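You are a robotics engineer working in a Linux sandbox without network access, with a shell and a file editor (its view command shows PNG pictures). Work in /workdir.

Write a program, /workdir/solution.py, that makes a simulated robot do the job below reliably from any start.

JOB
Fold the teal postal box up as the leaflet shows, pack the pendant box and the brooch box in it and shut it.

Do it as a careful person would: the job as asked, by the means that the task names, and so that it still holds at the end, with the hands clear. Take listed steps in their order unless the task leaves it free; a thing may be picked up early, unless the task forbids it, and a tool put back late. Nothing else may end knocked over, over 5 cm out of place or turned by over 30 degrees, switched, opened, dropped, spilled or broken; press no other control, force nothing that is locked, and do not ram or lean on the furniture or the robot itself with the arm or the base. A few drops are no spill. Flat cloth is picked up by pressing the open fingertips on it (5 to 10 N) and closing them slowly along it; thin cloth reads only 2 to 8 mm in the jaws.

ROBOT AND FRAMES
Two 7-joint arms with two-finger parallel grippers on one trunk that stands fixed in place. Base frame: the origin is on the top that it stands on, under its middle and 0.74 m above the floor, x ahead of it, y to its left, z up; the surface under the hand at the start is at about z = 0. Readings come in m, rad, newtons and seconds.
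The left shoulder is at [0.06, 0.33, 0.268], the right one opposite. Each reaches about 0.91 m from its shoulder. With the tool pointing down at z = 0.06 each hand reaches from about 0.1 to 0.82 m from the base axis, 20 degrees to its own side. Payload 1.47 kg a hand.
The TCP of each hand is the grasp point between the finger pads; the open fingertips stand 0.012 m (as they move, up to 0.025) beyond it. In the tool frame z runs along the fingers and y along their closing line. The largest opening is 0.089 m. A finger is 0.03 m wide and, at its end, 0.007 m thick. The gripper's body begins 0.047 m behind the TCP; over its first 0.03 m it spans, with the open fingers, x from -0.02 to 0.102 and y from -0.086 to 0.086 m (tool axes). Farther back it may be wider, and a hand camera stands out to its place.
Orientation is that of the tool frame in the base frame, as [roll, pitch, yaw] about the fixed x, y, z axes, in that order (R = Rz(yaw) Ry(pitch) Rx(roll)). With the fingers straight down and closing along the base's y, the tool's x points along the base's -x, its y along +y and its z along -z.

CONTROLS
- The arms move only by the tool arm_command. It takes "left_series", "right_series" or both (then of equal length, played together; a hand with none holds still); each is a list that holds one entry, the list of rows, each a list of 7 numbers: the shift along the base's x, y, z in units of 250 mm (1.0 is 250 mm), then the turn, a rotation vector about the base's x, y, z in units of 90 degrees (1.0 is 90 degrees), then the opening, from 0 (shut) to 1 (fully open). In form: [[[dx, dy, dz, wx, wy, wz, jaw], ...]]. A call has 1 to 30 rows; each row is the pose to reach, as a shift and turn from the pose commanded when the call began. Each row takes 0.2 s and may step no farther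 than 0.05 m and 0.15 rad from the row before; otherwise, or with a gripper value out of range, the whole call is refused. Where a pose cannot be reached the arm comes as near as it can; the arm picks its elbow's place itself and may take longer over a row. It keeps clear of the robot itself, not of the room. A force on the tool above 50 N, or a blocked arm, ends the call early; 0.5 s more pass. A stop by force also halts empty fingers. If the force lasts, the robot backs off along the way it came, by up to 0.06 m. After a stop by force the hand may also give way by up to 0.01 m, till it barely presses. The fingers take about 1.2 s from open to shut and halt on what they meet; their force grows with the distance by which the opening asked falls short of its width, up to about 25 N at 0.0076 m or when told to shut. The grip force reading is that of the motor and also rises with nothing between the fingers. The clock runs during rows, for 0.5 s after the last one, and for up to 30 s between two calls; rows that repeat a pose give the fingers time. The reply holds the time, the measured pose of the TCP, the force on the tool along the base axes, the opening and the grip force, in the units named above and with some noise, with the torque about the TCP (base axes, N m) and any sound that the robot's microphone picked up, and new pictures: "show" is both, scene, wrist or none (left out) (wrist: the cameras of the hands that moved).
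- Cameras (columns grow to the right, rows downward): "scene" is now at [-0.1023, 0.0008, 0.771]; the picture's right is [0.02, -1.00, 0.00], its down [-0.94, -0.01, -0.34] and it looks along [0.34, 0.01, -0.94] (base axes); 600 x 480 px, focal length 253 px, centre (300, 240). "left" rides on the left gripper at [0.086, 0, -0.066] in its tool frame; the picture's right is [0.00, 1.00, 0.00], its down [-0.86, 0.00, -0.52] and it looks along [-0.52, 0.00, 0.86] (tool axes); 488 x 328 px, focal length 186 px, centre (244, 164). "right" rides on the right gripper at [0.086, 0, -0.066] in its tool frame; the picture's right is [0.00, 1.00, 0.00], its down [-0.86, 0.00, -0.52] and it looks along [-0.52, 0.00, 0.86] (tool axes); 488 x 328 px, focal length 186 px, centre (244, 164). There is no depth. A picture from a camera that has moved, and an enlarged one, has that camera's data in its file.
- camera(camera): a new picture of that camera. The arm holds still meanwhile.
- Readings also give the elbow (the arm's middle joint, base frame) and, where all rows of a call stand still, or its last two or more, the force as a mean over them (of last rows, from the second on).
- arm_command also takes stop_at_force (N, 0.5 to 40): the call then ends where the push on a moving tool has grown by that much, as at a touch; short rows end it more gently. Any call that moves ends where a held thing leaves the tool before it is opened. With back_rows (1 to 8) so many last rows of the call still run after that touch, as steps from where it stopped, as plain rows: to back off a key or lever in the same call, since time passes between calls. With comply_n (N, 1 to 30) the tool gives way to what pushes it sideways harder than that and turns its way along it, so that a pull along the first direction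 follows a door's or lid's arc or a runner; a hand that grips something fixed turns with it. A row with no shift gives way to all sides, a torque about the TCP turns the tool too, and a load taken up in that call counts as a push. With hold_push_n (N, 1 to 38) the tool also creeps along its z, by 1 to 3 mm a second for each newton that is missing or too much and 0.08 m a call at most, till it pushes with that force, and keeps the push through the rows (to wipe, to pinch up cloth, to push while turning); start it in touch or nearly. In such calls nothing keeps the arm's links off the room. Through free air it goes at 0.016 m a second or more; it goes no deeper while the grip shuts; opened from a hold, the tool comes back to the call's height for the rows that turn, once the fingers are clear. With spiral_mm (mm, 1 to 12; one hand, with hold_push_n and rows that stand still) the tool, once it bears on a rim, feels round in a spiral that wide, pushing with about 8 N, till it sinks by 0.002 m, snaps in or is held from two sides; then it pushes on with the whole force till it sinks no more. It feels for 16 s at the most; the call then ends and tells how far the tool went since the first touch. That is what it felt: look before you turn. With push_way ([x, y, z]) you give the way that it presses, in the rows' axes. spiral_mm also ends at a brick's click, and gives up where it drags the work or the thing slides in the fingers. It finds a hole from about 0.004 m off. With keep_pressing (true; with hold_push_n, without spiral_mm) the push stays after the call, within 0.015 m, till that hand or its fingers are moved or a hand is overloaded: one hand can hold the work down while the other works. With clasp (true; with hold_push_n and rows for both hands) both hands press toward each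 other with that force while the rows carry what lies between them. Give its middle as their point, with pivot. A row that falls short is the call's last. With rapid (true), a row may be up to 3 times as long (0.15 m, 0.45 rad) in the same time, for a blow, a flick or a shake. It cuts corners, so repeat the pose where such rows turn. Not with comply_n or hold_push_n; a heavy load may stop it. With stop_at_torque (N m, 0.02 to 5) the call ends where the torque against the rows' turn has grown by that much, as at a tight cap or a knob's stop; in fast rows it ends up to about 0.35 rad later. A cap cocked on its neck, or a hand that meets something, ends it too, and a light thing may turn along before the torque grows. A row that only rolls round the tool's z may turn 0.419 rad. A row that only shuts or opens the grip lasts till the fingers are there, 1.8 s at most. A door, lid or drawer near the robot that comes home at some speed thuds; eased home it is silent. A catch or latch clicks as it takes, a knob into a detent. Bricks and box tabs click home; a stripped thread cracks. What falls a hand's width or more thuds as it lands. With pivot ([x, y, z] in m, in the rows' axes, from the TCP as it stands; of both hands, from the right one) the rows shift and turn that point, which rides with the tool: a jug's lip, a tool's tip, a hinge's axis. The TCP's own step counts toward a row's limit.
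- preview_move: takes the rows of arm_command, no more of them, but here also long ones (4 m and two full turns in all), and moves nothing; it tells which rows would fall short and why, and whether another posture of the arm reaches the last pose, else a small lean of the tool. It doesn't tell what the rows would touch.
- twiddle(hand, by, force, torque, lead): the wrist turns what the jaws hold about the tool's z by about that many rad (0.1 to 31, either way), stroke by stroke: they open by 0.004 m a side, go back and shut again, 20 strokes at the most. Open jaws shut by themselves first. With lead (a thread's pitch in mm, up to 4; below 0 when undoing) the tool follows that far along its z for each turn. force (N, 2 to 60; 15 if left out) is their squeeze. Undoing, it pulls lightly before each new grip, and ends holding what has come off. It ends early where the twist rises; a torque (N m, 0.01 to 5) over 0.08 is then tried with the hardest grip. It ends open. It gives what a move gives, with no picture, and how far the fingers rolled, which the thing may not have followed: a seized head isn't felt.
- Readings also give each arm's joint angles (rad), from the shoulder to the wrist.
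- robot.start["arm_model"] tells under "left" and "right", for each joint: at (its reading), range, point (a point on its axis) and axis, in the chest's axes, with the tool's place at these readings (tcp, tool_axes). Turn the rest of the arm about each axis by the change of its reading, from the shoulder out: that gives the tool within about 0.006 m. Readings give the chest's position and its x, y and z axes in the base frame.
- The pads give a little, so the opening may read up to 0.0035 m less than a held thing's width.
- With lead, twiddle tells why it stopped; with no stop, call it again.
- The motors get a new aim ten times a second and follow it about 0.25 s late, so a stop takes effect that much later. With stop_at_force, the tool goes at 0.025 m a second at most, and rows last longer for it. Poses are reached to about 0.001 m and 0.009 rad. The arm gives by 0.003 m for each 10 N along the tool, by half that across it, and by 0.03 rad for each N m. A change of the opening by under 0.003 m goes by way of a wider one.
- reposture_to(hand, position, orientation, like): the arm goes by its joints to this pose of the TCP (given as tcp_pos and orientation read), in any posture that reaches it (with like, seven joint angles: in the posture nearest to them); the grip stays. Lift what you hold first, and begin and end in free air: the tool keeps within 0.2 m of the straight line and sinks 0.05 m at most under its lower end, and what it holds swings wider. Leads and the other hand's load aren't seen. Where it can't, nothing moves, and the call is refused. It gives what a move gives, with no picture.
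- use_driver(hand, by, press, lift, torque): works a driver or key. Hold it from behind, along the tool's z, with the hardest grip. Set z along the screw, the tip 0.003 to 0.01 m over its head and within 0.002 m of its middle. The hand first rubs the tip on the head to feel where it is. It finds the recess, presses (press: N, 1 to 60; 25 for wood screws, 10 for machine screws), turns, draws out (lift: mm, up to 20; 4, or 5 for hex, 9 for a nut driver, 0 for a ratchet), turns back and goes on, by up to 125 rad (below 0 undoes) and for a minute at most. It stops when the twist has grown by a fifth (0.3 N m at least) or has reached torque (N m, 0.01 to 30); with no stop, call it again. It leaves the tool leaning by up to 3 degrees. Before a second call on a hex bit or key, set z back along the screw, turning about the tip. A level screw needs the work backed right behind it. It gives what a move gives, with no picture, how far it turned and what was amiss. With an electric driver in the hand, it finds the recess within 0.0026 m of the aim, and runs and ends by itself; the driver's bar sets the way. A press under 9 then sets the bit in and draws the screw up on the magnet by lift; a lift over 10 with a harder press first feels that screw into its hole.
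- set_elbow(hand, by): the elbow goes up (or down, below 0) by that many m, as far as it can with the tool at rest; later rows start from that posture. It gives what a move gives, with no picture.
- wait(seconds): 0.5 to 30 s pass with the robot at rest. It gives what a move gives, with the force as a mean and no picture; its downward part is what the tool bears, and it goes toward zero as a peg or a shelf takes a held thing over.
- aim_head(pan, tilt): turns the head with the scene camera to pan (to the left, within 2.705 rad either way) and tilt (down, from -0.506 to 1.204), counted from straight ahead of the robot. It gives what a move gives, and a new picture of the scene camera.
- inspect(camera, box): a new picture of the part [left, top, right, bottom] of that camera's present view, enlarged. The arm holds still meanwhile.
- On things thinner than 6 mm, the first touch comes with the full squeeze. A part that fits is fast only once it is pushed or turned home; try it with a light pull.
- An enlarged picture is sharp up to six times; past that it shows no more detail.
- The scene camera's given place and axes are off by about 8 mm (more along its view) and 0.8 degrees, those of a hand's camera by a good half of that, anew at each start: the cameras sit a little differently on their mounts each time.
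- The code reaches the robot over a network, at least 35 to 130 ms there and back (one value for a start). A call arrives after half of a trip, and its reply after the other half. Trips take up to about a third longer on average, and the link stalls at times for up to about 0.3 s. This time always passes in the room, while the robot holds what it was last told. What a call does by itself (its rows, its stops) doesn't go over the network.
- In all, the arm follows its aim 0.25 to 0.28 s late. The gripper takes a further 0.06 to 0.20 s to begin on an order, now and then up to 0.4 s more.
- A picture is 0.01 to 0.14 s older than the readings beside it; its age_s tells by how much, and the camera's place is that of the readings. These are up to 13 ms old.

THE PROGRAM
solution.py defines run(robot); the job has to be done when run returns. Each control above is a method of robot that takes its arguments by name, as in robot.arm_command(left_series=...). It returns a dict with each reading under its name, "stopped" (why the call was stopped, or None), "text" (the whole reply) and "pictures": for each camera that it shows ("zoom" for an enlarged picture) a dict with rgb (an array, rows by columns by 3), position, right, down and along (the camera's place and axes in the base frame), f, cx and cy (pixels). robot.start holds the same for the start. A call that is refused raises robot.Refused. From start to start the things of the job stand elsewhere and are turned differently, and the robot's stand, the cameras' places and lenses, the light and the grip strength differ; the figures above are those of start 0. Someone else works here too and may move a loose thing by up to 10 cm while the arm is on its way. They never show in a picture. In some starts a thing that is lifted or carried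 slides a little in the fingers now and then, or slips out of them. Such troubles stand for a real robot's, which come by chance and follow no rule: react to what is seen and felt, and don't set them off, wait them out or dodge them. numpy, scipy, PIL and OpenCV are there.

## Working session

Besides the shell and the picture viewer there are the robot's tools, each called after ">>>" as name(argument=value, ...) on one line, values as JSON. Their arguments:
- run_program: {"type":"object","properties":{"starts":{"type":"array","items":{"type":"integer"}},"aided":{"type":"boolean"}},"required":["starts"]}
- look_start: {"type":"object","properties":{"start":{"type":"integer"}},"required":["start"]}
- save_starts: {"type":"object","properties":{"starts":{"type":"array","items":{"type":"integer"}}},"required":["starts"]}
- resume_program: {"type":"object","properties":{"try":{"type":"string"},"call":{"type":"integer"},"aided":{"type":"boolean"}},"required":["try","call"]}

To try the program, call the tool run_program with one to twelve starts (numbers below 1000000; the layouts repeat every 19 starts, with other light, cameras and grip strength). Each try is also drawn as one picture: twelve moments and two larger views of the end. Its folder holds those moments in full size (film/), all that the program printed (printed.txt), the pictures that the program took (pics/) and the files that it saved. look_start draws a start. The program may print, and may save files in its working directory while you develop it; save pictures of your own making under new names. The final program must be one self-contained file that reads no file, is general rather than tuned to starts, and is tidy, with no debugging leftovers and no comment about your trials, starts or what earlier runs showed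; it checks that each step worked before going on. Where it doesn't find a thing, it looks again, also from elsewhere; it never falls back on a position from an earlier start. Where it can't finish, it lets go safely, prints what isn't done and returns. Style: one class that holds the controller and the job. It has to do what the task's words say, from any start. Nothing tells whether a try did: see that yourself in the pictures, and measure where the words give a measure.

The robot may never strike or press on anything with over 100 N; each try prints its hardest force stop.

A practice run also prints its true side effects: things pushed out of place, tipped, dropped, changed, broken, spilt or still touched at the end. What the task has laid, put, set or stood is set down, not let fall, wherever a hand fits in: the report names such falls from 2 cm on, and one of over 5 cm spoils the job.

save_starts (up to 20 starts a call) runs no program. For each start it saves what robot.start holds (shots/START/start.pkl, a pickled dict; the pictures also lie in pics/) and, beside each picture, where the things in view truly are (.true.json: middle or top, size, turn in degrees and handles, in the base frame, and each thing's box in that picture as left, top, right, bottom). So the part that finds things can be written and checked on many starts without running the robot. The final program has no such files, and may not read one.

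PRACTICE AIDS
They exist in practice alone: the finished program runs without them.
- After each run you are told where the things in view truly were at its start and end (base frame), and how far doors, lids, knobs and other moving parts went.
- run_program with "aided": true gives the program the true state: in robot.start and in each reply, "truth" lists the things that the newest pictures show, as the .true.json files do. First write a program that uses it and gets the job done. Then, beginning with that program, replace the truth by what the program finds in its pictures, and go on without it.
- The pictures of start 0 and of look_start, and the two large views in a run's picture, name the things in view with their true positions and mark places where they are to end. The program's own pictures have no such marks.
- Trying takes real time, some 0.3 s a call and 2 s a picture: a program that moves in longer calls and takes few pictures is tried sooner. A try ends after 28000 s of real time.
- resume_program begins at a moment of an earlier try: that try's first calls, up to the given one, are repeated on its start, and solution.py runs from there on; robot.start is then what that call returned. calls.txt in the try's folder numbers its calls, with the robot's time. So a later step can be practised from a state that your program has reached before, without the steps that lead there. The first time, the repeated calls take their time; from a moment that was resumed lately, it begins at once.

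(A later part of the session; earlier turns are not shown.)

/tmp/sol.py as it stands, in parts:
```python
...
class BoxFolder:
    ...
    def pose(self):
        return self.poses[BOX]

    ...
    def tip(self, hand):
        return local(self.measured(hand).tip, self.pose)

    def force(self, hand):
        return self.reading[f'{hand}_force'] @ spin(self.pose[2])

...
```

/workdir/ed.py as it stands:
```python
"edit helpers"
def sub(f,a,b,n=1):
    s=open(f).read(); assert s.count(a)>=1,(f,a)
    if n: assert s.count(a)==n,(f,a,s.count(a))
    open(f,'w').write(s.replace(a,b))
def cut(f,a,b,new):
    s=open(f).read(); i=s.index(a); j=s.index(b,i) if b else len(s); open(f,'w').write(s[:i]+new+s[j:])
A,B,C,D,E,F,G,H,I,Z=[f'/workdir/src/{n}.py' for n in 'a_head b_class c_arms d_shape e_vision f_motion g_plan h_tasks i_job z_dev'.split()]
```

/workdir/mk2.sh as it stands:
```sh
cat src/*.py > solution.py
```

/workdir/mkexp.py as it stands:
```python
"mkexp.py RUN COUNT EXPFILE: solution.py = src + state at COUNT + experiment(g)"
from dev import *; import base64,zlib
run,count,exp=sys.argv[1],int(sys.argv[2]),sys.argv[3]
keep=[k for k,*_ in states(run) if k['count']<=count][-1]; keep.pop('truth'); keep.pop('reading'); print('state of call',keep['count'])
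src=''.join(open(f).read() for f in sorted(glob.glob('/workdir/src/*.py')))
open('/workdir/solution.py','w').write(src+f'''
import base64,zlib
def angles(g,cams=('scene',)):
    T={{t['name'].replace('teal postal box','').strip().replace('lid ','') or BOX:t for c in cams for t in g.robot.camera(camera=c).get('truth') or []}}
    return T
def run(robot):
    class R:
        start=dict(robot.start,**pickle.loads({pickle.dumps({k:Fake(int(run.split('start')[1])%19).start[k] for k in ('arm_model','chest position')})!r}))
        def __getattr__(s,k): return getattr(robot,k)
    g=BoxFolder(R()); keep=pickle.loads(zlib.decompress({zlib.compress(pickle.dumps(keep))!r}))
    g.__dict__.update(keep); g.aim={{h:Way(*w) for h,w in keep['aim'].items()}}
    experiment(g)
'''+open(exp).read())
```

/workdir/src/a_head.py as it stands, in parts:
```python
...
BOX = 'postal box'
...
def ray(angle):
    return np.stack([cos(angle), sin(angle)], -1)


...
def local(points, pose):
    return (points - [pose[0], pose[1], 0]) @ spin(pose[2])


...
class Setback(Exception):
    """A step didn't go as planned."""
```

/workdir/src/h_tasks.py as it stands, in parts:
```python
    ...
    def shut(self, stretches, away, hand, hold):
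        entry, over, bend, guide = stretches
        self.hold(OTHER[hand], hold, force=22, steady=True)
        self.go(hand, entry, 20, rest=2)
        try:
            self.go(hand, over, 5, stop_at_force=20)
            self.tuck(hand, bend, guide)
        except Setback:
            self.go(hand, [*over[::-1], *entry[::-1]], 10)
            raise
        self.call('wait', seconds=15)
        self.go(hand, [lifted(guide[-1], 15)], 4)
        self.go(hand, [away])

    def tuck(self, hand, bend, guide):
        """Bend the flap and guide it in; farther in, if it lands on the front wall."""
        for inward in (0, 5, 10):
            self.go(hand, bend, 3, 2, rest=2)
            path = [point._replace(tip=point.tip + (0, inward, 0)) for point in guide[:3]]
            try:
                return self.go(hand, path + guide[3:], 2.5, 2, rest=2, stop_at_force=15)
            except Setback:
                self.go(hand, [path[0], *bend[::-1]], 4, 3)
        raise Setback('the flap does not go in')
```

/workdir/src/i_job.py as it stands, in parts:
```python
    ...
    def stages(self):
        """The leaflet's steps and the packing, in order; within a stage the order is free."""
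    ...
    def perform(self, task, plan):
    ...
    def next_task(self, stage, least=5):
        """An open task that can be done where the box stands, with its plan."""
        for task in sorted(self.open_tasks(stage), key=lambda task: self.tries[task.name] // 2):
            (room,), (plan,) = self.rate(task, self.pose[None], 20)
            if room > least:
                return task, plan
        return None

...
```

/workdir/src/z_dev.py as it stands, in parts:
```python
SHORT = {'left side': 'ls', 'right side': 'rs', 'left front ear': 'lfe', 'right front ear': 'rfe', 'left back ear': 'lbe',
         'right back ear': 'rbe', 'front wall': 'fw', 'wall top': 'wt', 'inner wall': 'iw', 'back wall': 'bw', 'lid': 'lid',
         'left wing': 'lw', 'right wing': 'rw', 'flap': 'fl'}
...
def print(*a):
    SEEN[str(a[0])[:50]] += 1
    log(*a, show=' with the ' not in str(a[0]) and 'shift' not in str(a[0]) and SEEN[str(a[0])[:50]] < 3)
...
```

```bash
cd /workdir; grep -v peek runs/077_start25/log.txt | grep -A60 "pack the pendant" | head -62 | cut -c1-150; awk '$1>=708 && $1<=735' runs/077_start25/trace.txt | cut -c1-100
```

```text
pack the pendant box with the left hand
   [599] postal  q0.69 514,352,122 err -2.5 0.0 -0.3
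   [604] pendant q0.78 699,449,90 err 0.0 -0.6 -0.3
   [612] postal  q0.53 514,354,122 err -0.7 -0.1 0.5 rw=99(95)
   [620] pendant q0.75 700,449,89 err 0.9 -0.9 -1.3
   [624] postal  q0.74 515,350,122 err -4.9 0.8 -0.4
  setback: the place for the pendant box has changed
pack the pendant box with the left hand
   [630] postal  q0.64 515,351,121 err -3.8 0.2 -0.9
   [635] pendant q0.76 700,449,89 err 0.8 -0.8 -1.4
   [643] postal  q0.54 514,354,123 err -0.6 -0.3 0.5
   [649] pendant q0.74 531,328,32 err 0.3 2.1 -0.0
   [653] postal  q0.56 514,353,122 err -1.5 -0.1 0.1
pack the brooch box with the left hand
   [658] postal  q0.78 516,351,121 err -4.5 -0.2 -0.5
   [663] brooch  q0.83 702,250,135 err 0.1 -1.1 -0.3
   [671] postal  q0.67 514,353,122 err -1.5 0.4 0.3 fl=46(50)
   [677] brooch  q0.71 495,387,213 err 1.8 -2.1 2.2
   [681] postal  q0.63 514,353,122 err -1.3 0.2 0.4
   shift from [514. 353. 122.] to [439. 378.  12.]
   [688] postal  q0.65 514,352,122 err -2.5 0.7 -0.0 fl=56(50)
   [697] postal  q0.68 441,379,12 err 0.5 0.2 -0.1
shut the lid with the left hand
   [704] postal  q0.69 440,378,12 err -0.4 -0.3 -0.1
   [717] postal  q0.69 441,380,12 err 0.7 -0.1 -0.2
   STOP 722 stopped in row 14 (left hand): the force on the tool changed by as muc [-7.3, -0.3, 15.7] [-2.1, -4.3, 20.4]
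   STOP 725 stopped in row 13 (right hand): the held thing left the tool; the comm [0.5, -5.1, 3.1] [-2.4, -0.9, 13.9]
   [740] postal  q0.75 454,391,9 err 0.8 -0.2 -0.1 bw=51 lid=49 fl=22(14)
shut the lid with the left hand
   [746] postal  q0.72 454,391,9 err -0.1 -0.4 -0.2 fl=15 rbe=92(87)
   [760] postal  q0.71 456,395,9 err 0.2 0.4 -0.0
   STOP 764 stopped in row 11 (left hand): the force on the tool changed by as muc [-4.3, 1.1, 10.3] [-1.2, -0.8, 20.6]
   [780] postal  q0.65 460,399,9 err 1.2 0.1 0.1 fl=8(-33) rw=91
   shift from [460. 399.   9.] to [385. 399.  19.]
   [787] postal  q0.62 462,401,9 err 3.6 0.9 0.2 fl=-21(-33)
   [796] postal  q0.64 386,400,19 err 1.5 0.7 -0.2 bw=43 fl=0(-33)
shut the lid with the left hand
   [802] postal  q0.58 385,399,19 err -0.2 -0.3 -0.3 fl=28(-33)
   [815] postal  q0.66 386,400,19 err 0.4 0.5 -0.3 fl=6(-33)
   STOP 817 stopped in row 15 (left hand): the force on the tool changed by as muc [-0.1, 1.1, 1.5] [-2.0, -7.7, 21.8]
   [824] postal  q0.72 396,398,13 err 0.6 -0.2 -0.6 lid=56 fl=-30(-33) lw=90(87)
  setback: the left hand was stopped: stopped in row 15 (left hand): the force on the tool changed by as much as was asked; the commanded pose now lie
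   shift from [396. 398.  13.] to [371. 373.  13.]
   [831] postal  q0.66 396,399,13 err 1.6 1.1 -0.6
   [840] postal  q0.73 373,374,13 err 1.6 0.6 0.1
shut the lid with the left hand
   [847] postal  q0.72 371,373,13 err -0.0 -0.2 -0.2
   [860] postal  q0.74 372,375,13 err -0.3 0.6 -0.0
   STOP 862 stopped in row 20 (left hand): the force on the tool changed by as muc [-0.4, 0.5, 3.3] [-2.7, -7.5, 21.5]
   [869] postal  q0.72 380,372,9 err 0.7 -0.1 -0.5
  setback: the left hand was stopped: stopped in row 20 (left hand): the force on the tool changed by as much as was asked; the commanded pose now lie
   shift from [380. 372.   9.] to [355. 347.   9.]
   [875] postal  q0.73 380,373,9 err 1.1 1.0 -0.5
   [884] postal  q0.72 356,348,8 err 0.8 0.8 0.2
shut the lid with the left hand
   [890] postal  q0.70 356,347,8 err -0.1 -0.3 0.0
   [902] postal  q0.69 356,349,8 err 0.2 0.1 -0.9 lbe=81(88)
   STOP 904 stopped in row 20 (left hand): the force on the tool changed by as muc [0.8, 1.6, 0.4] [-1.2, -7.7, 22.1]
   STOP 906 stopped in row 7 (left hand): the force on the tool passed its limit a [-1.1, 0.0, 5.1] [2.1, -2.1, 4.9]
   [912] postal  q0.72 365,342,1 err -0.1 -0.1 -0.8 bw=63 lid=63 lbe=96(102)
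  setback: the left hand was stopped: stopped in row 7 (left hand): the force on the tool passed its limit at 52 N (the readings are from after the st
shut the lid with the left hand
708 r [-24.6 -69.8  43.9] w50 [ 0.4 -0.2 -0.4] [-1.3 -1.3  3.6] 0.50 0.97 0.62 1.43 -0.08 0.50 2.22
709 r [-24.6 -69.9  43.9] w50 [-0.9  0.2 -0.9] [-0.9  0.2  4. ] 0.50 0.97 0.62 1.44 -0.08 0.50 2.22
710 r [-24.3 -69.5  43.9] w50 [ 0.3 -0.7  0.3] [-0.4 -0.7  5.8] 0.50 0.97 0.62 1.43 -0.08 0.50 2.22
711 r [-23.9 -68.   43.9] w50 [ 0.4  0.8 -0.3] [-0.5 -1.5 10.9] 0.50 0.98 0.63 1.44 -0.08 0.49 2.22
712 r [-23.4 -67.5  43.9] w50 [-0.3  0.1  0.5] [-2.8 -3.6 17. ] 0.50 0.98 0.63 1.43 -0.07 0.49 2.21
713 r [-23.3 -67.4  43.8] w51 [-0.4 -0.2 -0.3] [-4.2 -5.3 21.5] 0.49 0.98 0.63 1.43 -0.07 0.48 2.21
714 r [-23.3 -67.3  43.8] w51 [-0.6  0.2  0.2] [-4.6 -4.2 21.6] 0.49 0.98 0.63 1.43 -0.07 0.48 2.21
718 l [ 48.3 161.8  95. ] w87 [ 0.4 -0.1  0.7] [-4.6 -4.8 22.9] -0.71 0.27 0.02 2.08 0.48 1.08 -0.78
719 l [ 48.2  40.8 153.3] w88 [-1.1  0.8 -0.1] [-3.3 -4.2 20.1] -0.57 0.04 0.13 2.22 0.54 1.07 -0.55
720 l [ 48.  -35.9  95.8] w88 [-0.2  2.5  0.9] [-3.  -4.3 20.8] -0.39 0.07 0.25 2.35 0.34 0.74 -0.18
721 l [ 48.3 -17.3  84.2] w66 [-5.9  5.7 11.7] [-3.4 -4.8 20.3] -0.27 0.09 0.24 2.32 -0.21 0.76 0.34
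722 l [ 49.4 -21.4  74.7] w67 [-7.2  1.2 15.7] [-2.9 -3.8 20.4] -0.22 0.14 0.24 2.30 -0.34 0.78 0.48
724 l [ 50.3 -29.4  90. ] w74 [ 2.  -0.6  3.3] [-2.5 -4.1 20.5] -0.42 0.09 0.25 2.34 0.42 0.74 -0.29
725 l [ 50.3 -30.2  78.9] w58 [-0.6 -5.1  3.1] [-2.5 -0.4 13.9] -0.31 0.09 0.25 2.34 -0.01 0.70 0.16
727 l [ 49.2 -20.9  77.8] w56 [-0.2 -0.8  0.3] [-0.3 -0.1  0. ] -0.28 0.10 0.24 2.33 -0.15 0.73 0.28
728 l [ 51.1 -51.7  57.3] w58 [-0.7  6.4  9.2] [-0.4 -3.7  0.7] -0.38 0.15 0.31 2.37 0.22 0.61 -0.04
729 l [ 51.8 -57.7  57.8] w58 [ 0.1  8.3 11.6] [-1.1 -4.3 -0.6] -0.38 0.15 0.32 2.36 0.26 0.61 -0.07
734 l [ 48.2 -61.7  66.9] w56 [-0.9  0.1  0.8] [-0.2  0.4 -0.3] -0.38 0.12 0.33 2.36 0.27 0.65 -0.07
735 l [110.2 -50.1 108.7] w56 [ 0.4 -1.7  0.2] [ 0.   0.5 -0.1] -0.39 0.22 0.29 2.09 0.20 0.83 -0.04
```

```bash
cd /workdir; ls -l --time-style=full-iso runs/077_start25 | cut -c30-; ls -l --time-style=full-iso solution.py; ls -l --time-style=full-iso runs/077_start25/pics | sed -n '2p;100p;200p;$p' | cut -c30-; ls runs/077_start25/pics/*.png | wc -l; ls runs/075_start25/pics/*.png | wc -l; grep -n STOP runs/077_start25/log.txt | head -3 | cut -c1-100; uptime
```

```text
193 1970-01-01 00:00:00.000000000 +0000 calls.txt
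096 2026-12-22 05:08:35.205184906 +0000 film
188 1970-01-01 00:00:00.000000000 +0000 film.png
073 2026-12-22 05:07:42.161187288 +0000 log.txt
672 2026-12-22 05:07:38.560670322 +0000 pics
676 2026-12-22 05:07:42.161187288 +0000 printed.txt
061 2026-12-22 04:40:33.002449882 +0000 solution.py
345 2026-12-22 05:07:38.637187447 +0000 states.pkl
477 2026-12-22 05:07:37.117874120 +0000 trace.txt
-rw-r--r-- 1 agent agent 111061 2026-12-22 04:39:59.501036103 +0000 solution.py
96 1970-01-01 00:00:00.000000000 +0000 000_left.json
93 1970-01-01 00:00:00.000000000 +0000 149_scene.json
01 1970-01-01 00:00:00.000000000 +0000 295_right.json
09 1970-01-01 00:00:00.000000000 +0000 997_right.png
342
262
60:   STOP 382 stopped in row 24 (left hand): the held thing left the tool; the comma [0.6, -1.2, 1.
61:   STOP 385 stopped in row 3 (left hand): the held thing left the tool; the comman [-1.5, -0.6, 0
119:   STOP 722 stopped in row 14 (left hand): the force on the tool changed by as muc [-7.3, -0.3, 
 05:09:09 up 11:59,  0 users,  load average: 0.07, 0.22, 0.21
```

```bash
cd /workdir && for r in runs/06[6-9]_* runs/07*; do echo $r $(stat -c %y $r/solution.py | cut -c12-19) $(stat -c %y $r/printed.txt | cut -c12-19) $(tail -1 $r/calls.txt | cut -c1-16); done
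```

```text
runs/066_start18 00:47:02 00:47:13 324 419.1 s prev
runs/067_start2 01:02:37 01:19:50 643 1066.6 s rep
runs/067_start4 01:02:38 01:17:21 607 1005.2 s rep
runs/067_start6 01:02:38 01:19:53 622 1085.2 s rep
runs/067_start7 01:02:55 01:18:06 662 1082.8 s rep
runs/067_start8 01:02:38 01:18:22 651 1065.3 s rep
runs/067_start9 01:02:53 01:26:23 779 1381.9 s rep
runs/068_start6 01:31:52 01:37:53 360 557.8 s came
runs/069_start18 01:42:17 01:49:08 329 468.2 s came
runs/070_start10 02:11:23 02:31:22 666 1276.8 s rep
runs/070_start11 02:11:23 02:34:03 789 1445.4 s rep
runs/070_start2 02:11:21 02:39:10 836 1663.5 s rep
runs/070_start9 02:11:23 02:32:31 658 1340.0 s rep
runs/071_start12 02:44:29 02:58:45 598 1010.9 s rep
runs/071_start13 02:44:30 02:58:38 578 996.0 s repo
runs/071_start14 02:44:30 02:53:33 400 618.4 s repo
runs/071_start16 02:44:30 03:00:59 655 1184.4 s rep
runs/072_start0 03:05:32 03:23:50 799 1334.8 s rep
runs/072_start1 03:05:33 03:19:14 593 1032.4 s rep
runs/072_start14 03:05:33 03:20:53 657 1131.0 s rep
runs/072_start17 03:05:46 03:19:09 588 1011.1 s rep
runs/072_start18 03:05:45 03:18:27 569 976.8 s repo
runs/072_start3 03:05:33 03:21:43 646 1177.6 s rep
runs/073_start0 03:26:26 03:27:43 143 111.3 s prev
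runs/074_start0 03:28:13 03:28:38 141 232.5 s came
runs/075_start19 03:46:35 04:02:44 686 1211.2 s rep
runs/075_start21 03:46:50 04:03:40 695 1188.2 s rep
runs/075_start23 03:46:35 04:03:59 762 1279.8 s rep
runs/075_start24 03:46:50 04:11:29 882 1719.7 s rep
runs/075_start25 03:46:50 04:03:46 752 1236.8 s rep
runs/075_start26 03:46:49 04:03:53 756 1224.8 s rep
runs/075_start27 03:46:35 04:03:17 685 1194.2 s rep
runs/075_start28 03:46:35 04:09:09 846 1496.6 s rep
runs/076_start24 04:15:53 04:26:23 632 1110.8 s arm
runs/077_start25 04:40:33 05:07:42 1024 1825.2 s re
```

```bash
cd /workdir && for r in runs/07[0-7]_*; do [ -f $r/log.txt ] && awk -v r=$r '/STOP/{s++} /^shut the lid/{getline; print r, "stops before shut:", s+0, $1; exit}' $r/log.txt; done
```

```text
runs/070_start10 stops before shut: 3 [640]
runs/070_start11 stops before shut: 2 [589]
runs/070_start2 stops before shut: 4 [608]
runs/070_start9 stops before shut: 3 [574]
runs/071_start12 stops before shut: 2 [569]
runs/071_start13 stops before shut: 3 [547]
runs/071_start16 stops before shut: 6 [625]
runs/072_start0 stops before shut: 10 [768]
runs/072_start1 stops before shut: 0 [563]
runs/072_start14 stops before shut: 1 [625]
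runs/072_start17 stops before shut: 0 [559]
runs/072_start18 stops before shut: 3 [541]
runs/072_start3 stops before shut: 2 [613]
runs/075_start19 stops before shut: 1 [657]
runs/075_start21 stops before shut: 2 [665]
runs/075_start23 stops before shut: 0 [730]
runs/075_start24 stops before shut: 6 [619]
runs/075_start27 stops before shut: 3 [657]
runs/075_start28 stops before shut: 2 [816]
runs/077_start25 stops before shut: 2 [704]
```

```bash
cd /workdir && cat > /tmp/e2.py <<'EOF'
import sys; sys.path.insert(0,'/workdir')
from ed import *
cut(H,"    def tuck(self, hand, bend, guide):",None,'''    def tuck(self, hand, start, bend, guide):
        """Bend the flap and guide it in; from farther back, if its edge catches."""
        for inward in (0, 4, 8):
            path = [point._replace(tip=point.tip + (0, inward, 0)) for point in (*bend, *guide[:3])]
            reached = [start]
            try:
                for stretch in (path[:len(bend)], path[len(bend):] + guide[3:]):
                    self.go(hand, stretch, 2.5, 2, rest=2, stop_at_force=7)
                    reached += stretch
                return
            except Setback:
                self.go(hand, reached[::-1], 4, 3, rest=2)
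        raise Setback('the flap does not go in')


''')
sub(H,"self.tuck(hand, bend, guide)","self.tuck(hand, over[-1], bend, guide)")
EOF
python3 /tmp/e2.py; cat > exp_b.py <<'EOF'
OFF=-9
def show(g,tag,pics=False):
    T=angles(g,('scene','left','right') if pics else ('scene',))
    b=T.get(BOX)
    builtins.print(tag,' '.join(f"{SHORT[k]}={t['now']:.0f}" for k,t in T.items() if k in SHORT and SHORT[k] in 'bw lid fl lbe rbe'.split()),
       b and local(np.array(b['centre'])*1000,g.pose)[:2], g.tip('left'),g.tip('right'),g.force('left'),g.force('right'))
def experiment(g):
    task,plan=g.next_task(g.stages()[-1]); hand=plan.hand
    moved=g.box_has_moved
    def hack():
        r=moved(); g.poses[BOX]=g.pose+np.r_[OFF*ray(g.pose[2]+90),0]; return r
    g.box_has_moved=hack
    go=g.go
    def spy(h,path,*a,**k):
        try: go(h,path,*a,**k)
        finally:
            if h==hand and k.get('stop_at_force'): show(g,f'go{len(path)}',True)
    g.go=spy
    try: g.perform(task,plan)
    except Setback as e: builtins.print(e)
    g.robot.wait(seconds=20); show(g,'end',True)
EOF
python3 mkexp.py 072_start17 559 exp_b.py; sed -n 552,562p runs/072_start17/calls.txt
```

```text
state of call 559
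552 936.2 s reposture_to
553 938.2 s reposture_to
554 940.2 s reposture_to
555 941.7 s reposture_to
556 943.2 s reposture_to
557 943.2 s camera
558 943.5 s camera
559 943.6 s camera
560 945.9 s arm_command
561 947.7 s arm_command
562 949.3 s arm_command
```

>>> resume_program(try="072_start17", call=559, aided=true)

```text
start 17: the program ran to its end; ended at 1057 s after 56 calls; force stops 0; side effects: none; picture: runs/078_start17/film.png
truly, at the start (base frame, m): teal postal box middle [0.237, 0.085, 0.002], turned 86.0 degrees; pendant box middle [0.043, -0.206, 0.009], turned 168.0 degrees; teal postal box inside top [0.235, 0.085, 0.003], turned 86.0 degrees; brooch box middle [0.2, 0.361, 0.009], turned 67.0 degrees; teal postal box inner wall middle [0.375, 0.077, 0.002], turned to -0.0 degrees (shut 90.0, open 0.0); teal postal box wall top middle [0.349, 0.078, 0.002], turned to -0.0 degrees (shut 90.0, open 0.0); teal postal box left front ear middle [0.319, -0.029, 0.002], turned to -0.0 degrees (shut 90.0, open 0.0); teal postal box front wall middle [0.323, 0.08, 0.002], turned to -0.0 degrees (shut 90.0, open 0.0); teal postal box right front ear middle [0.333, 0.189, 0.002], turned to -0.0 degrees (shut 90.0, open 0.0); teal postal box left side middle [0.23, -0.024, 0.002], turned to 0.0 degrees (shut 90.0, open 0.0); teal postal box right side middle [0.244, 0.194, 0.002], turned to 0.0 degrees (shut 90.0, open 0.0)
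truly, at the end (base frame, m): teal postal box inside top [0.286, 0.227, 0.003], turned 156.0 degrees; teal postal box wall top middle [0.311, 0.285, 0.047], turned to 83.1 degrees (shut 90.0, open 0.0); teal postal box front wall middle [0.313, 0.288, 0.024], turned to 89.4 degrees (shut 90.0, open 0.0); teal postal box inner wall middle [0.31, 0.282, 0.025], turned to 96.0 degrees (shut 90.0, open 0.0); teal postal box left side middle [0.366, 0.194, 0.024], turned to 89.6 degrees (shut 90.0, open 0.0); teal postal box left lid wing middle [0.359, 0.192, 0.027], turned to 93.4 degrees (shut 90.0, open 0.0); teal postal box lid flap middle [0.308, 0.277, 0.023], turned to 84.5 degrees (shut 90.0, open 0.0); teal postal box lid middle [0.284, 0.223, 0.044], turned to 95.0 degrees (shut 90.0, open 0.0); teal postal box right side middle [0.207, 0.264, 0.024], turned to 89.6 degrees (shut 90.0, open 0.0); teal postal box back wall middle [0.261, 0.169, 0.024], turned to 87.4 degrees (shut 90.0, open 0.0)
truly, parts that move: teal postal box inner wall turns from 90 (shut) to 0 (open) degrees: -0 at the start, -0 to 107.9 on the way, 96 at the end; teal postal box wall top turns from 90 (shut) to 0 (open) degrees: -0 at the start, -0 to 98.4 on the way, 83.1 at the end; teal postal box left front ear turns from 90 (shut) to 0 (open) degrees: -0 at the start, -7.3 to 158.4 on the way, 89.6 at the end; teal postal box front wall turns from 90 (shut) to 0 (open) degrees: -0 at the start, -0 to 90.7 on the way, 89.4 at the end; teal postal box right front ear turns from 90 (shut) to 0 (open) degrees: -0 at the start, -8.6 to 158.3 on the way, 89.6 at the end; teal postal box left side turns from 90 (shut) to 0 (open) degrees: 0 at the start, 0 to 138 on the way, 89.6 at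 the end; teal postal box right side turns from 90 (shut) to 0 (open) degrees: 0 at the start, 0 to 138.6 on the way, 89.6 at the end; teal postal box right back ear turns from 90 (shut) to 0 (open) degrees: 0 at the start, -8.6 to 167.1 on the way, 89.4 at the end
go12 fl=52 lid=59 lbe=90 bw=91 rbe=90 [-0.7  6.8] [ 22.8 -66.7  40.6] [-48.7 -35.5  95.4] [ 2.1 -1.3 20.7] [0.6 0.6 1.6]
go5 fl=79 lid=68 lbe=89 bw=86 rbe=89 [-1.1  7.7] [ 22.7 -66.7  40.5] [-47.6 -20.4  78.4] [ 2.  -1.5 20.4] [0.6 0.2 1. ]
   STOP 580 stopped in row 8 (right hand): the force on the tool changed by as muc [0.5, 4.1, 19.7] [0.6, 0.8, 3.2]
go7 fl=81 lid=75 lbe=89 bw=85 rbe=89 [-1.1  7.7] [ 22.8 -67.   39.8] [-47.7 -22.9  66.5] [ 2.  -3.6 21.8] [-0.2  0.5  3.1]
go5 fl=86 lid=70 bw=84 rbe=89 lbe=89 [-1.1  7.7] [ 22.5 -66.9  39.7] [-48.6 -15.5  76.7] [ 1.7 -2.2 20.6] [ 0.9 -2.5  1.9]
go7 fl=84 lid=95 lbe=89 bw=87 rbe=89 [-1.1  7.7] [ 22.3 -67.   39.2] [-48.1 -61.   50.1] [ 2.9 -3.4 21.9] [-0.7  0.4  0.1]
end fl=84 lid=95 bw=87 None [ 24.5 -78.1 121.3] [-111.4  -61.2  108.9] [-0.2  0.7  0.8] [-0.4 -0.6  0.2]
```

```bash
cd /workdir && sed -i 's/^OFF=.*/OFF=6/' exp_b.py && python3 mkexp.py 072_start17 559 exp_b.py
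```

```text
state of call 559
```

>>> resume_program(try="072_start17", call=559, aided=true)

```text
start 17: the program ran to its end; ended at 1034 s after 52 calls; force stops 0; side effects: none; picture: runs/079_start17/film.png
truly, at the start (base frame, m): teal postal box middle [0.237, 0.085, 0.002], turned 86.0 degrees; pendant box middle [0.043, -0.206, 0.009], turned 168.0 degrees; teal postal box inside top [0.235, 0.085, 0.003], turned 86.0 degrees; brooch box middle [0.2, 0.361, 0.009], turned 67.0 degrees; teal postal box inner wall middle [0.375, 0.077, 0.002], turned to -0.0 degrees (shut 90.0, open 0.0); teal postal box wall top middle [0.349, 0.078, 0.002], turned to -0.0 degrees (shut 90.0, open 0.0); teal postal box left front ear middle [0.319, -0.029, 0.002], turned to -0.0 degrees (shut 90.0, open 0.0); teal postal box front wall middle [0.323, 0.08, 0.002], turned to -0.0 degrees (shut 90.0, open 0.0); teal postal box right front ear middle [0.333, 0.189, 0.002], turned to -0.0 degrees (shut 90.0, open 0.0); teal postal box left side middle [0.23, -0.024, 0.002], turned to 0.0 degrees (shut 90.0, open 0.0); teal postal box right side middle [0.244, 0.194, 0.002], turned to 0.0 degrees (shut 90.0, open 0.0)
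truly, at the end (base frame, m): teal postal box middle [0.289, 0.233, 0.002], turned 156.0 degrees; pendant box middle [0.32, 0.217, 0.012], turned 66.0 degrees; teal postal box inside top [0.288, 0.231, 0.003], turned 156.0 degrees; brooch box middle [0.246, 0.249, 0.012], turned 156.0 degrees; teal postal box lid flap middle [0.226, 0.089, 0.147], turned to 44.6 degrees (shut 90.0, open 0.0); teal postal box wall top middle [0.313, 0.289, 0.047], turned to 82.5 degrees (shut 90.0, open 0.0); teal postal box front wall middle [0.315, 0.292, 0.024], turned to 89.4 degrees (shut 90.0, open 0.0); teal postal box inner wall middle [0.312, 0.285, 0.025], turned to 96.5 degrees (shut 90.0, open 0.0); teal postal box left lid wing middle [0.316, 0.092, 0.09], turned to 94.8 degrees (shut 90.0, open 0.0); teal postal box lid middle [0.237, 0.113, 0.079], turned to 21.4 degrees (shut 90.0, open 0.0); teal postal box right side middle [0.209, 0.267, 0.024], turned to 89.2 degrees (shut 90.0, open 0.0); teal postal box left side middle [0.368, 0.198, 0.024], turned to 89.5 degrees (shut 90.0, open 0.0); teal postal box right lid wing middle [0.168, 0.157, 0.09], turned to 94.8 degrees (shut 90.0, open 0.0); teal postal box right back ear middle [0.208, 0.201, 0.024], turned to 87.8 degrees (shut 90.0, open 0.0); teal postal box left back ear middle [0.321, 0.152, 0.024], turned to 88.5 degrees (shut 90.0, open 0.0); teal postal box back wall middle [0.256, 0.157, 0.015], turned to 37.3 degrees (shut 90.0, open 0.0)
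truly, parts that move: teal postal box inner wall turns from 90 (shut) to 0 (open) degrees: -0 at the start, -0 to 96.7 on the way, 96.5 at the end; teal postal box wall top turns from 90 (shut) to 0 (open) degrees: -0 at the start, -0 to 82.5 on the way, 82.5 at the end; teal postal box left front ear turns from 90 (shut) to 0 (open) degrees: -0 at the start, -0 to -0 on the way, -0 at the end; teal postal box front wall turns from 90 (shut) to 0 (open) degrees: -0 at the start, -0 to 90.5 on the way, 89.4 at the end; teal postal box right front ear turns from 90 (shut) to 0 (open) degrees: -0 at the start, -0 to -0 on the way, -0 at the end; teal postal box left side turns from 90 (shut) to 0 (open) degrees: 0 at the start, 0 to 89.6 on the way, 89.5 at the end; teal postal box right side turns from 90 (shut) to 0 (open) degrees: 0 at the start, 0 to 89.3 on the way, 89.2 at the end; teal postal box lid flap turns from 90 (shut) to 0 (open) degrees: 52.6 at the start, 44.6 to 73.4 on the way, 44.6 at the end
go12 fl=52 lid=52 lbe=90 bw=91 rbe=90 [-1.  -8.3] [ 22.5 -81.5  40.9] [-48.4 -36.   95.8] [ 2.  -1.4 21.5] [-1.2  1.1  1.3]
   STOP 580 stopped in row 5 (right hand): the force on the tool changed by as muc [-2.2, 2.1, 21.1] [-2.1, -3.7, 5.4]
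go5 fl=70 lid=51 lbe=90 bw=91 rbe=90 [-1.  -8.3] [ 22.4 -81.4  40.8] [-48.  -27.8  94.9] [ 2.5 -2.1 21.2] [-0.3 -0.1  2.9]
   STOP 583 stopped in row 5 (right hand): the force on the tool changed by as muc [-1.0, 2.7, 23.5] [-1.5, -4.1, 4.1]
go5 fl=66 lid=52 lbe=90 bw=91 rbe=90 [-1.4 -7.4] [ 22.1 -81.2  40.6] [-48.3 -28.8  93.1] [ 1.7 -1.9 21.9] [-1.3  0.4  1.6]
   STOP 586 stopped in row 6 (right hand): the force on the tool changed by as muc [-1.2, 3.1, 22.4] [-1.9, -3.2, 1.9]
go5 fl=73 lid=46 lbe=90 bw=91 rbe=90 [-1.4 -7.4] [ 22.  -81.3  40.6] [-48.1 -25.4  97.4] [ 2.5 -1.1 22.5] [-0.1  3.9  2.4]
the flap does not go in
end fl=45 lid=21 rbe=88 lbe=88 bw=37 [ 0.3 -1.5] [ 25.6 -74.3 120.7] [-45.5 194.4 181.5] [-0.3 -0.1  0.5] [-0.5 -1.   0.3]
```

```bash
cd /workdir && cat > /tmp/e2.py <<'EOF'
import sys; sys.path.insert(0,'/workdir')
from ed import *
cut(H,"    def tuck(self, hand, start, bend, guide):",None,'''    def tuck(self, hand, start, bend, guide):
        """Bend the flap and guide it in; from farther back, if its edge catches."""
        for inward in (0, 4, 8):
            path = [point._replace(tip=point.tip + (0, inward, 0)) for point in (*bend, *guide[:3])]
            reached = [start]
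            try:
                for stretch, force in ((path[:len(bend)], 18), (path[len(bend):] + guide[3:], 7)):
                    self.go(hand, stretch, 2.5, 2, rest=2, stop_at_force=force)
                    reached += stretch
                return
            except Setback:
                self.go(hand, reached[::-1], 4, 3, rest=2)
        raise Setback('the flap does not go in')


''')
EOF
python3 /tmp/e2.py; python3 mkexp.py 072_start17 559 exp_b.py
```

```text
state of call 559
```

>>> resume_program(try="072_start17", call=559, aided=true)

```text
start 17: the program ran to its end; ended at 1066 s after 67 calls; force stops 0; side effects: none; picture: runs/080_start17/film.png
truly, at the start (base frame, m): teal postal box middle [0.237, 0.085, 0.002], turned 86.0 degrees; pendant box middle [0.043, -0.206, 0.009], turned 168.0 degrees; teal postal box inside top [0.235, 0.085, 0.003], turned 86.0 degrees; brooch box middle [0.2, 0.361, 0.009], turned 67.0 degrees; teal postal box inner wall middle [0.375, 0.077, 0.002], turned to -0.0 degrees (shut 90.0, open 0.0); teal postal box wall top middle [0.349, 0.078, 0.002], turned to -0.0 degrees (shut 90.0, open 0.0); teal postal box left front ear middle [0.319, -0.029, 0.002], turned to -0.0 degrees (shut 90.0, open 0.0); teal postal box front wall middle [0.323, 0.08, 0.002], turned to -0.0 degrees (shut 90.0, open 0.0); teal postal box right front ear middle [0.333, 0.189, 0.002], turned to -0.0 degrees (shut 90.0, open 0.0); teal postal box left side middle [0.23, -0.024, 0.002], turned to 0.0 degrees (shut 90.0, open 0.0); teal postal box right side middle [0.244, 0.194, 0.002], turned to 0.0 degrees (shut 90.0, open 0.0)
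truly, at the end (base frame, m): teal postal box middle [0.286, 0.228, 0.002], turned 156.0 degrees; pendant box middle [0.318, 0.213, 0.012], turned 66.0 degrees; teal postal box inside top [0.286, 0.227, 0.003], turned 156.0 degrees; brooch box middle [0.243, 0.246, 0.012], turned 156.0 degrees; teal postal box lid flap middle [0.226, 0.094, 0.137], turned to 68.4 degrees (shut 90.0, open 0.0); teal postal box wall top middle [0.311, 0.284, 0.047], turned to 82.5 degrees (shut 90.0, open 0.0); teal postal box front wall middle [0.313, 0.287, 0.024], turned to 89.4 degrees (shut 90.0, open 0.0); teal postal box inner wall middle [0.31, 0.28, 0.025], turned to 96.5 degrees (shut 90.0, open 0.0); teal postal box left lid wing middle [0.312, 0.086, 0.081], turned to 91.7 degrees (shut 90.0, open 0.0); teal postal box lid middle [0.232, 0.107, 0.071], turned to 42.1 degrees (shut 90.0, open 0.0); teal postal box right side middle [0.207, 0.264, 0.024], turned to 89.2 degrees (shut 90.0, open 0.0); teal postal box left side middle [0.365, 0.193, 0.024], turned to 89.5 degrees (shut 90.0, open 0.0); teal postal box right lid wing middle [0.163, 0.153, 0.081], turned to 91.3 degrees (shut 90.0, open 0.0); teal postal box right back ear middle [0.205, 0.197, 0.024], turned to 87.8 degrees (shut 90.0, open 0.0); teal postal box left back ear middle [0.317, 0.147, 0.024], turned to 88.5 degrees (shut 90.0, open 0.0); teal postal box back wall middle [0.251, 0.15, 0.01], turned to 21.3 degrees (shut 90.0, open 0.0)
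truly, parts that move: teal postal box inner wall turns from 90 (shut) to 0 (open) degrees: -0 at the start, -0 to 96.7 on the way, 96.5 at the end; teal postal box wall top turns from 90 (shut) to 0 (open) degrees: -0 at the start, -0 to 82.5 on the way, 82.5 at the end; teal postal box left front ear turns from 90 (shut) to 0 (open) degrees: -0 at the start, -0 to -0 on the way, -0 at the end; teal postal box front wall turns from 90 (shut) to 0 (open) degrees: -0 at the start, -0 to 90.5 on the way, 89.4 at the end; teal postal box right front ear turns from 90 (shut) to 0 (open) degrees: -0 at the start, -0 to -0 on the way, -0 at the end; teal postal box left side turns from 90 (shut) to 0 (open) degrees: 0 at the start, 0 to 89.6 on the way, 89.5 at the end; teal postal box right side turns from 90 (shut) to 0 (open) degrees: 0 at the start, 0 to 89.3 on the way, 89.2 at the end; teal postal box lid flap turns from 90 (shut) to 0 (open) degrees: 52.6 at the start, 52.5 to 116.8 on the way, 68.4 at the end
go12 fl=52 lid=52 lbe=90 bw=91 rbe=90 [-1. -8.] [ 22.3 -81.5  40.8] [-48.5 -36.   95.2] [ 1.8 -2.5 20.1] [-0.7  2.8  1.8]
go5 fl=100 lid=66 lbe=89 bw=83 rbe=89 [-1.4 -7. ] [ 22.2 -81.2  40.3] [-48.  -22.5  78.7] [ 1.6 -1.6 22.3] [ 0.7 -2.2  2.2]
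   STOP 582 stopped in row 16 (right hand): the force on the tool changed by as mu [-1.3, 3.0, 22.2] [1.7, 3.6, 0.9]
go7 fl=106 lid=81 lbe=89 bw=86 rbe=89 [-0.5 -6.6] [ 22.2 -81.1  40.1] [-48.  -26.1  59.5] [ 1.2 -1.7 21.2] [ 1.  -3.8  0.8]
go5 fl=109 lid=66 bw=83 rbe=89 lbe=89 [-0.5 -6.6] [ 22.3 -81.   39.9] [-47.3 -16.7  76.6] [ 1.7 -1.8 20.2] [ 0.  -1.5  1.6]
   STOP 586 stopped in row 13 (right hand): the force on the tool changed by as mu [-1.1, 2.1, 23.0] [1.4, 2.7, 2.5]
go7 fl=117 lid=77 lbe=89 bw=85 rbe=89 [-0.9 -5.7] [ 22.1 -81.7  39.9] [-47.5 -19.1  60.7] [ 0.7 -1.5 21.9] [ 0.2 -2.3  2.8]
go5 fl=112 lid=64 bw=81 rbe=89 lbe=89 [-0.9 -5.7] [ 22.  -81.4  39.5] [-48.1 -11.9  78.4] [ 0.9 -1.7 20.7] [-0.2 -0.2  3.5]
   STOP 592 stopped in row 17 (right hand): the force on the tool changed by as mu [0.4, 1.4, 21.1] [0.5, 0.3, 3.8]
go7 fl=113 lid=76 lbe=89 bw=88 rbe=89 [-0.9 -5.7] [ 22.  -81.4  39.4] [-48.2 -22.4  60.7] [ 2.1 -2.2 21. ] [-0.8 -1.   3.2]
the flap does not go in
end fl=68 lid=42 rbe=88 lbe=88 bw=21 [ 0.2 -0.9] [ 25.8 -78.6 119.2] [-47.2 190.2 181.9] [ 0.8 -0.4 -0.4] [ 0.7 -0.6 -0.2]
```

```bash
cd /workdir && cat > /tmp/e2.py <<'EOF'
import sys; sys.path.insert(0,'/workdir')
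from ed import *
sub(H,"for inward in (0, 4, 8):","for inward, limit in ((0, 8), (4, 11), (4, 18)):")
sub(H,"guide[3:], 7)):","guide[3:], limit)):")
EOF
python3 /tmp/e2.py; sed -i 's/^OFF=.*/OFF=2/' exp_b.py; python3 mkexp.py 072_start17 559 exp_b.py
```

```text
state of call 559
```

>>> resume_program(try="072_start17", call=559, aided=true)

```text
start 17: the program ran to its end; ended at 1041 s after 46 calls; force stops 0; side effects: none; picture: runs/081_start17/film.png
truly, at the start (base frame, m): teal postal box middle [0.237, 0.085, 0.002], turned 86.0 degrees; pendant box middle [0.043, -0.206, 0.009], turned 168.0 degrees; teal postal box inside top [0.235, 0.085, 0.003], turned 86.0 degrees; brooch box middle [0.2, 0.361, 0.009], turned 67.0 degrees; teal postal box inner wall middle [0.375, 0.077, 0.002], turned to -0.0 degrees (shut 90.0, open 0.0); teal postal box wall top middle [0.349, 0.078, 0.002], turned to -0.0 degrees (shut 90.0, open 0.0); teal postal box left front ear middle [0.319, -0.029, 0.002], turned to -0.0 degrees (shut 90.0, open 0.0); teal postal box front wall middle [0.323, 0.08, 0.002], turned to -0.0 degrees (shut 90.0, open 0.0); teal postal box right front ear middle [0.333, 0.189, 0.002], turned to -0.0 degrees (shut 90.0, open 0.0); teal postal box left side middle [0.23, -0.024, 0.002], turned to 0.0 degrees (shut 90.0, open 0.0); teal postal box right side middle [0.244, 0.194, 0.002], turned to 0.0 degrees (shut 90.0, open 0.0)
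truly, at the end (base frame, m): teal postal box middle [0.289, 0.232, 0.002], turned 156.0 degrees; teal postal box inside top [0.288, 0.23, 0.003], turned 156.0 degrees; teal postal box wall top middle [0.313, 0.288, 0.047], turned to 82.4 degrees (shut 90.0, open 0.0); teal postal box left lid wing middle [0.361, 0.195, 0.029], turned to 93.5 degrees (shut 90.0, open 0.0); teal postal box left side middle [0.368, 0.197, 0.024], turned to 89.5 degrees (shut 90.0, open 0.0); teal postal box front wall middle [0.315, 0.291, 0.024], turned to 89.4 degrees (shut 90.0, open 0.0); teal postal box inner wall middle [0.312, 0.284, 0.025], turned to 96.7 degrees (shut 90.0, open 0.0); teal postal box lid flap middle [0.31, 0.28, 0.026], turned to 85.6 degrees (shut 90.0, open 0.0); teal postal box lid middle [0.286, 0.225, 0.045], turned to 94.0 degrees (shut 90.0, open 0.0); teal postal box right side middle [0.209, 0.267, 0.024], turned to 89.4 degrees (shut 90.0, open 0.0); teal postal box back wall middle [0.262, 0.172, 0.024], turned to 87.3 degrees (shut 90.0, open 0.0)
truly, parts that move: teal postal box inner wall turns from 90 (shut) to 0 (open) degrees: -0 at the start, -0 to 96.7 on the way, 96.7 at the end; teal postal box wall top turns from 90 (shut) to 0 (open) degrees: -0 at the start, -0 to 82.4 on the way, 82.4 at the end; teal postal box left front ear turns from 90 (shut) to 0 (open) degrees: -0 at the start, -0 to -0 on the way, -0 at the end; teal postal box front wall turns from 90 (shut) to 0 (open) degrees: -0 at the start, -0 to 90.5 on the way, 89.4 at the end; teal postal box right front ear turns from 90 (shut) to 0 (open) degrees: -0 at the start, -0 to -0 on the way, -0 at the end; teal postal box left side turns from 90 (shut) to 0 (open) degrees: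 0 at the start, 0 to 89.6 on the way, 89.5 at the end; teal postal box right side turns from 90 (shut) to 0 (open) degrees: 0 at the start, 0 to 89.4 on the way, 89.4 at the end; teal postal box lid flap turns from 90 (shut) to 0 (open) degrees: 52.6 at the start, 52.5 to 95.1 on the way, 85.6 at the end
go12 fl=52 lid=54 lbe=90 bw=91 rbe=90 [-1.  -4.4] [ 22.3 -77.2  40.8] [-48.7 -35.6  95.1] [ 3.7 -2.3 21.3] [-0.3  1.6  0.8]
go5 fl=95 lid=67 lbe=89 bw=83 rbe=89 [-1.4 -3.5] [ 22.3 -77.1  40.7] [-47.9 -21.4  78.5] [ 1.9 -2.1 20.9] [-0.3 -1.8  0.7]
go7 fl=86 lid=94 lbe=89 bw=87 rbe=89 [-1.4 -3.5] [ 22.2 -77.3  40.6] [-48.3 -62.7  52.9] [ 2.  -2.4 21.4] [-0.6 -0.6  0.4]
end fl=86 lid=94 bw=87 [-1.  -0.8] [ 25.  -74.7 126.7] [-108.9  -48.3  109.8] [0.6 0.2 0.7] [-0.1 -0.5  0.2]
```

```bash
cd /workdir && export OMP_NUM_THREADS=1; sh mk2.sh; (timeout 500 python3 t5.py 3 6 14 1 > /tmp/d1.txt 2>&1 &) ; timeout 500 python3 t5.py 0 17 9 13 > /tmp/d2.txt 2>&1; sleep 15; cut -c1-400 /tmp/d1.txt /tmp/d2.txt
```

```text
== 3 [237.5 264.2 210.6]TT items [array([700., 400.,  90.]), array([700., 200., 180.])] > [438. 214. 121.] > [438. 214.  91.]TT > [363. 239.  41.]   DONE 263 54s
== 6 [250.2 316.  214.4]TT items [array([700., 400.,  90.]), array([700., 250., 135.])] > [325. 341. 234.] > [325. 241. 134.] > [475. 266.  94.] > [450. 291. 114.]TT > [350. 391.  34.]   DONE 271 60s
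== 14 [244.  266.9 207.3]TT items [array([700., 400.,  45.]), array([700., 250.,   0.])] > [394. 192. 137.] > [344. 142. 117.]TT > [344. 117. 107.]   DONE 278 53s
== 1 [224.5  26.8  85.3]TT items [array([300., 500., -45.]), array([150., 550.,  90.])] > [274. 177. 175.] > [299.  52. 175.]TT   DONE 258 39s
== 0 [152.8 -29.8 282.3]TT items [array([ 450., -450., -180.]), array([500., 400., -90.])] > [253. -80. 352.] > [303. -55. 362.] > [ 278. -205.  382.]TT   DONE 268 53s
== 17 [240.6  84.2  86.7]xTTT items [array([300., 600., 180.]), array([150., 550.,  90.])] > [291.  59. 177.] > [316. 134. 177.]TT   DONE 273 52s
== 9 [ 97.1 167.1 245.7]TT items [array([400., 550., -90.]), array([200., 550., 135.])] > [147. -58. 246.]~~ > [ 345. -204.  236.] > [ 220. -254.  286.]xTTxTT > [ 320. -154.  236.]   DONE 323 126s
== 13 [172.9  -9.5 117.4]TxTT items [array([250., 500.,  45.]), array([ 300., -450., -135.])] > [273.  41. 177.] > [248. 216. 167.]TT   DONE 289 51s
```

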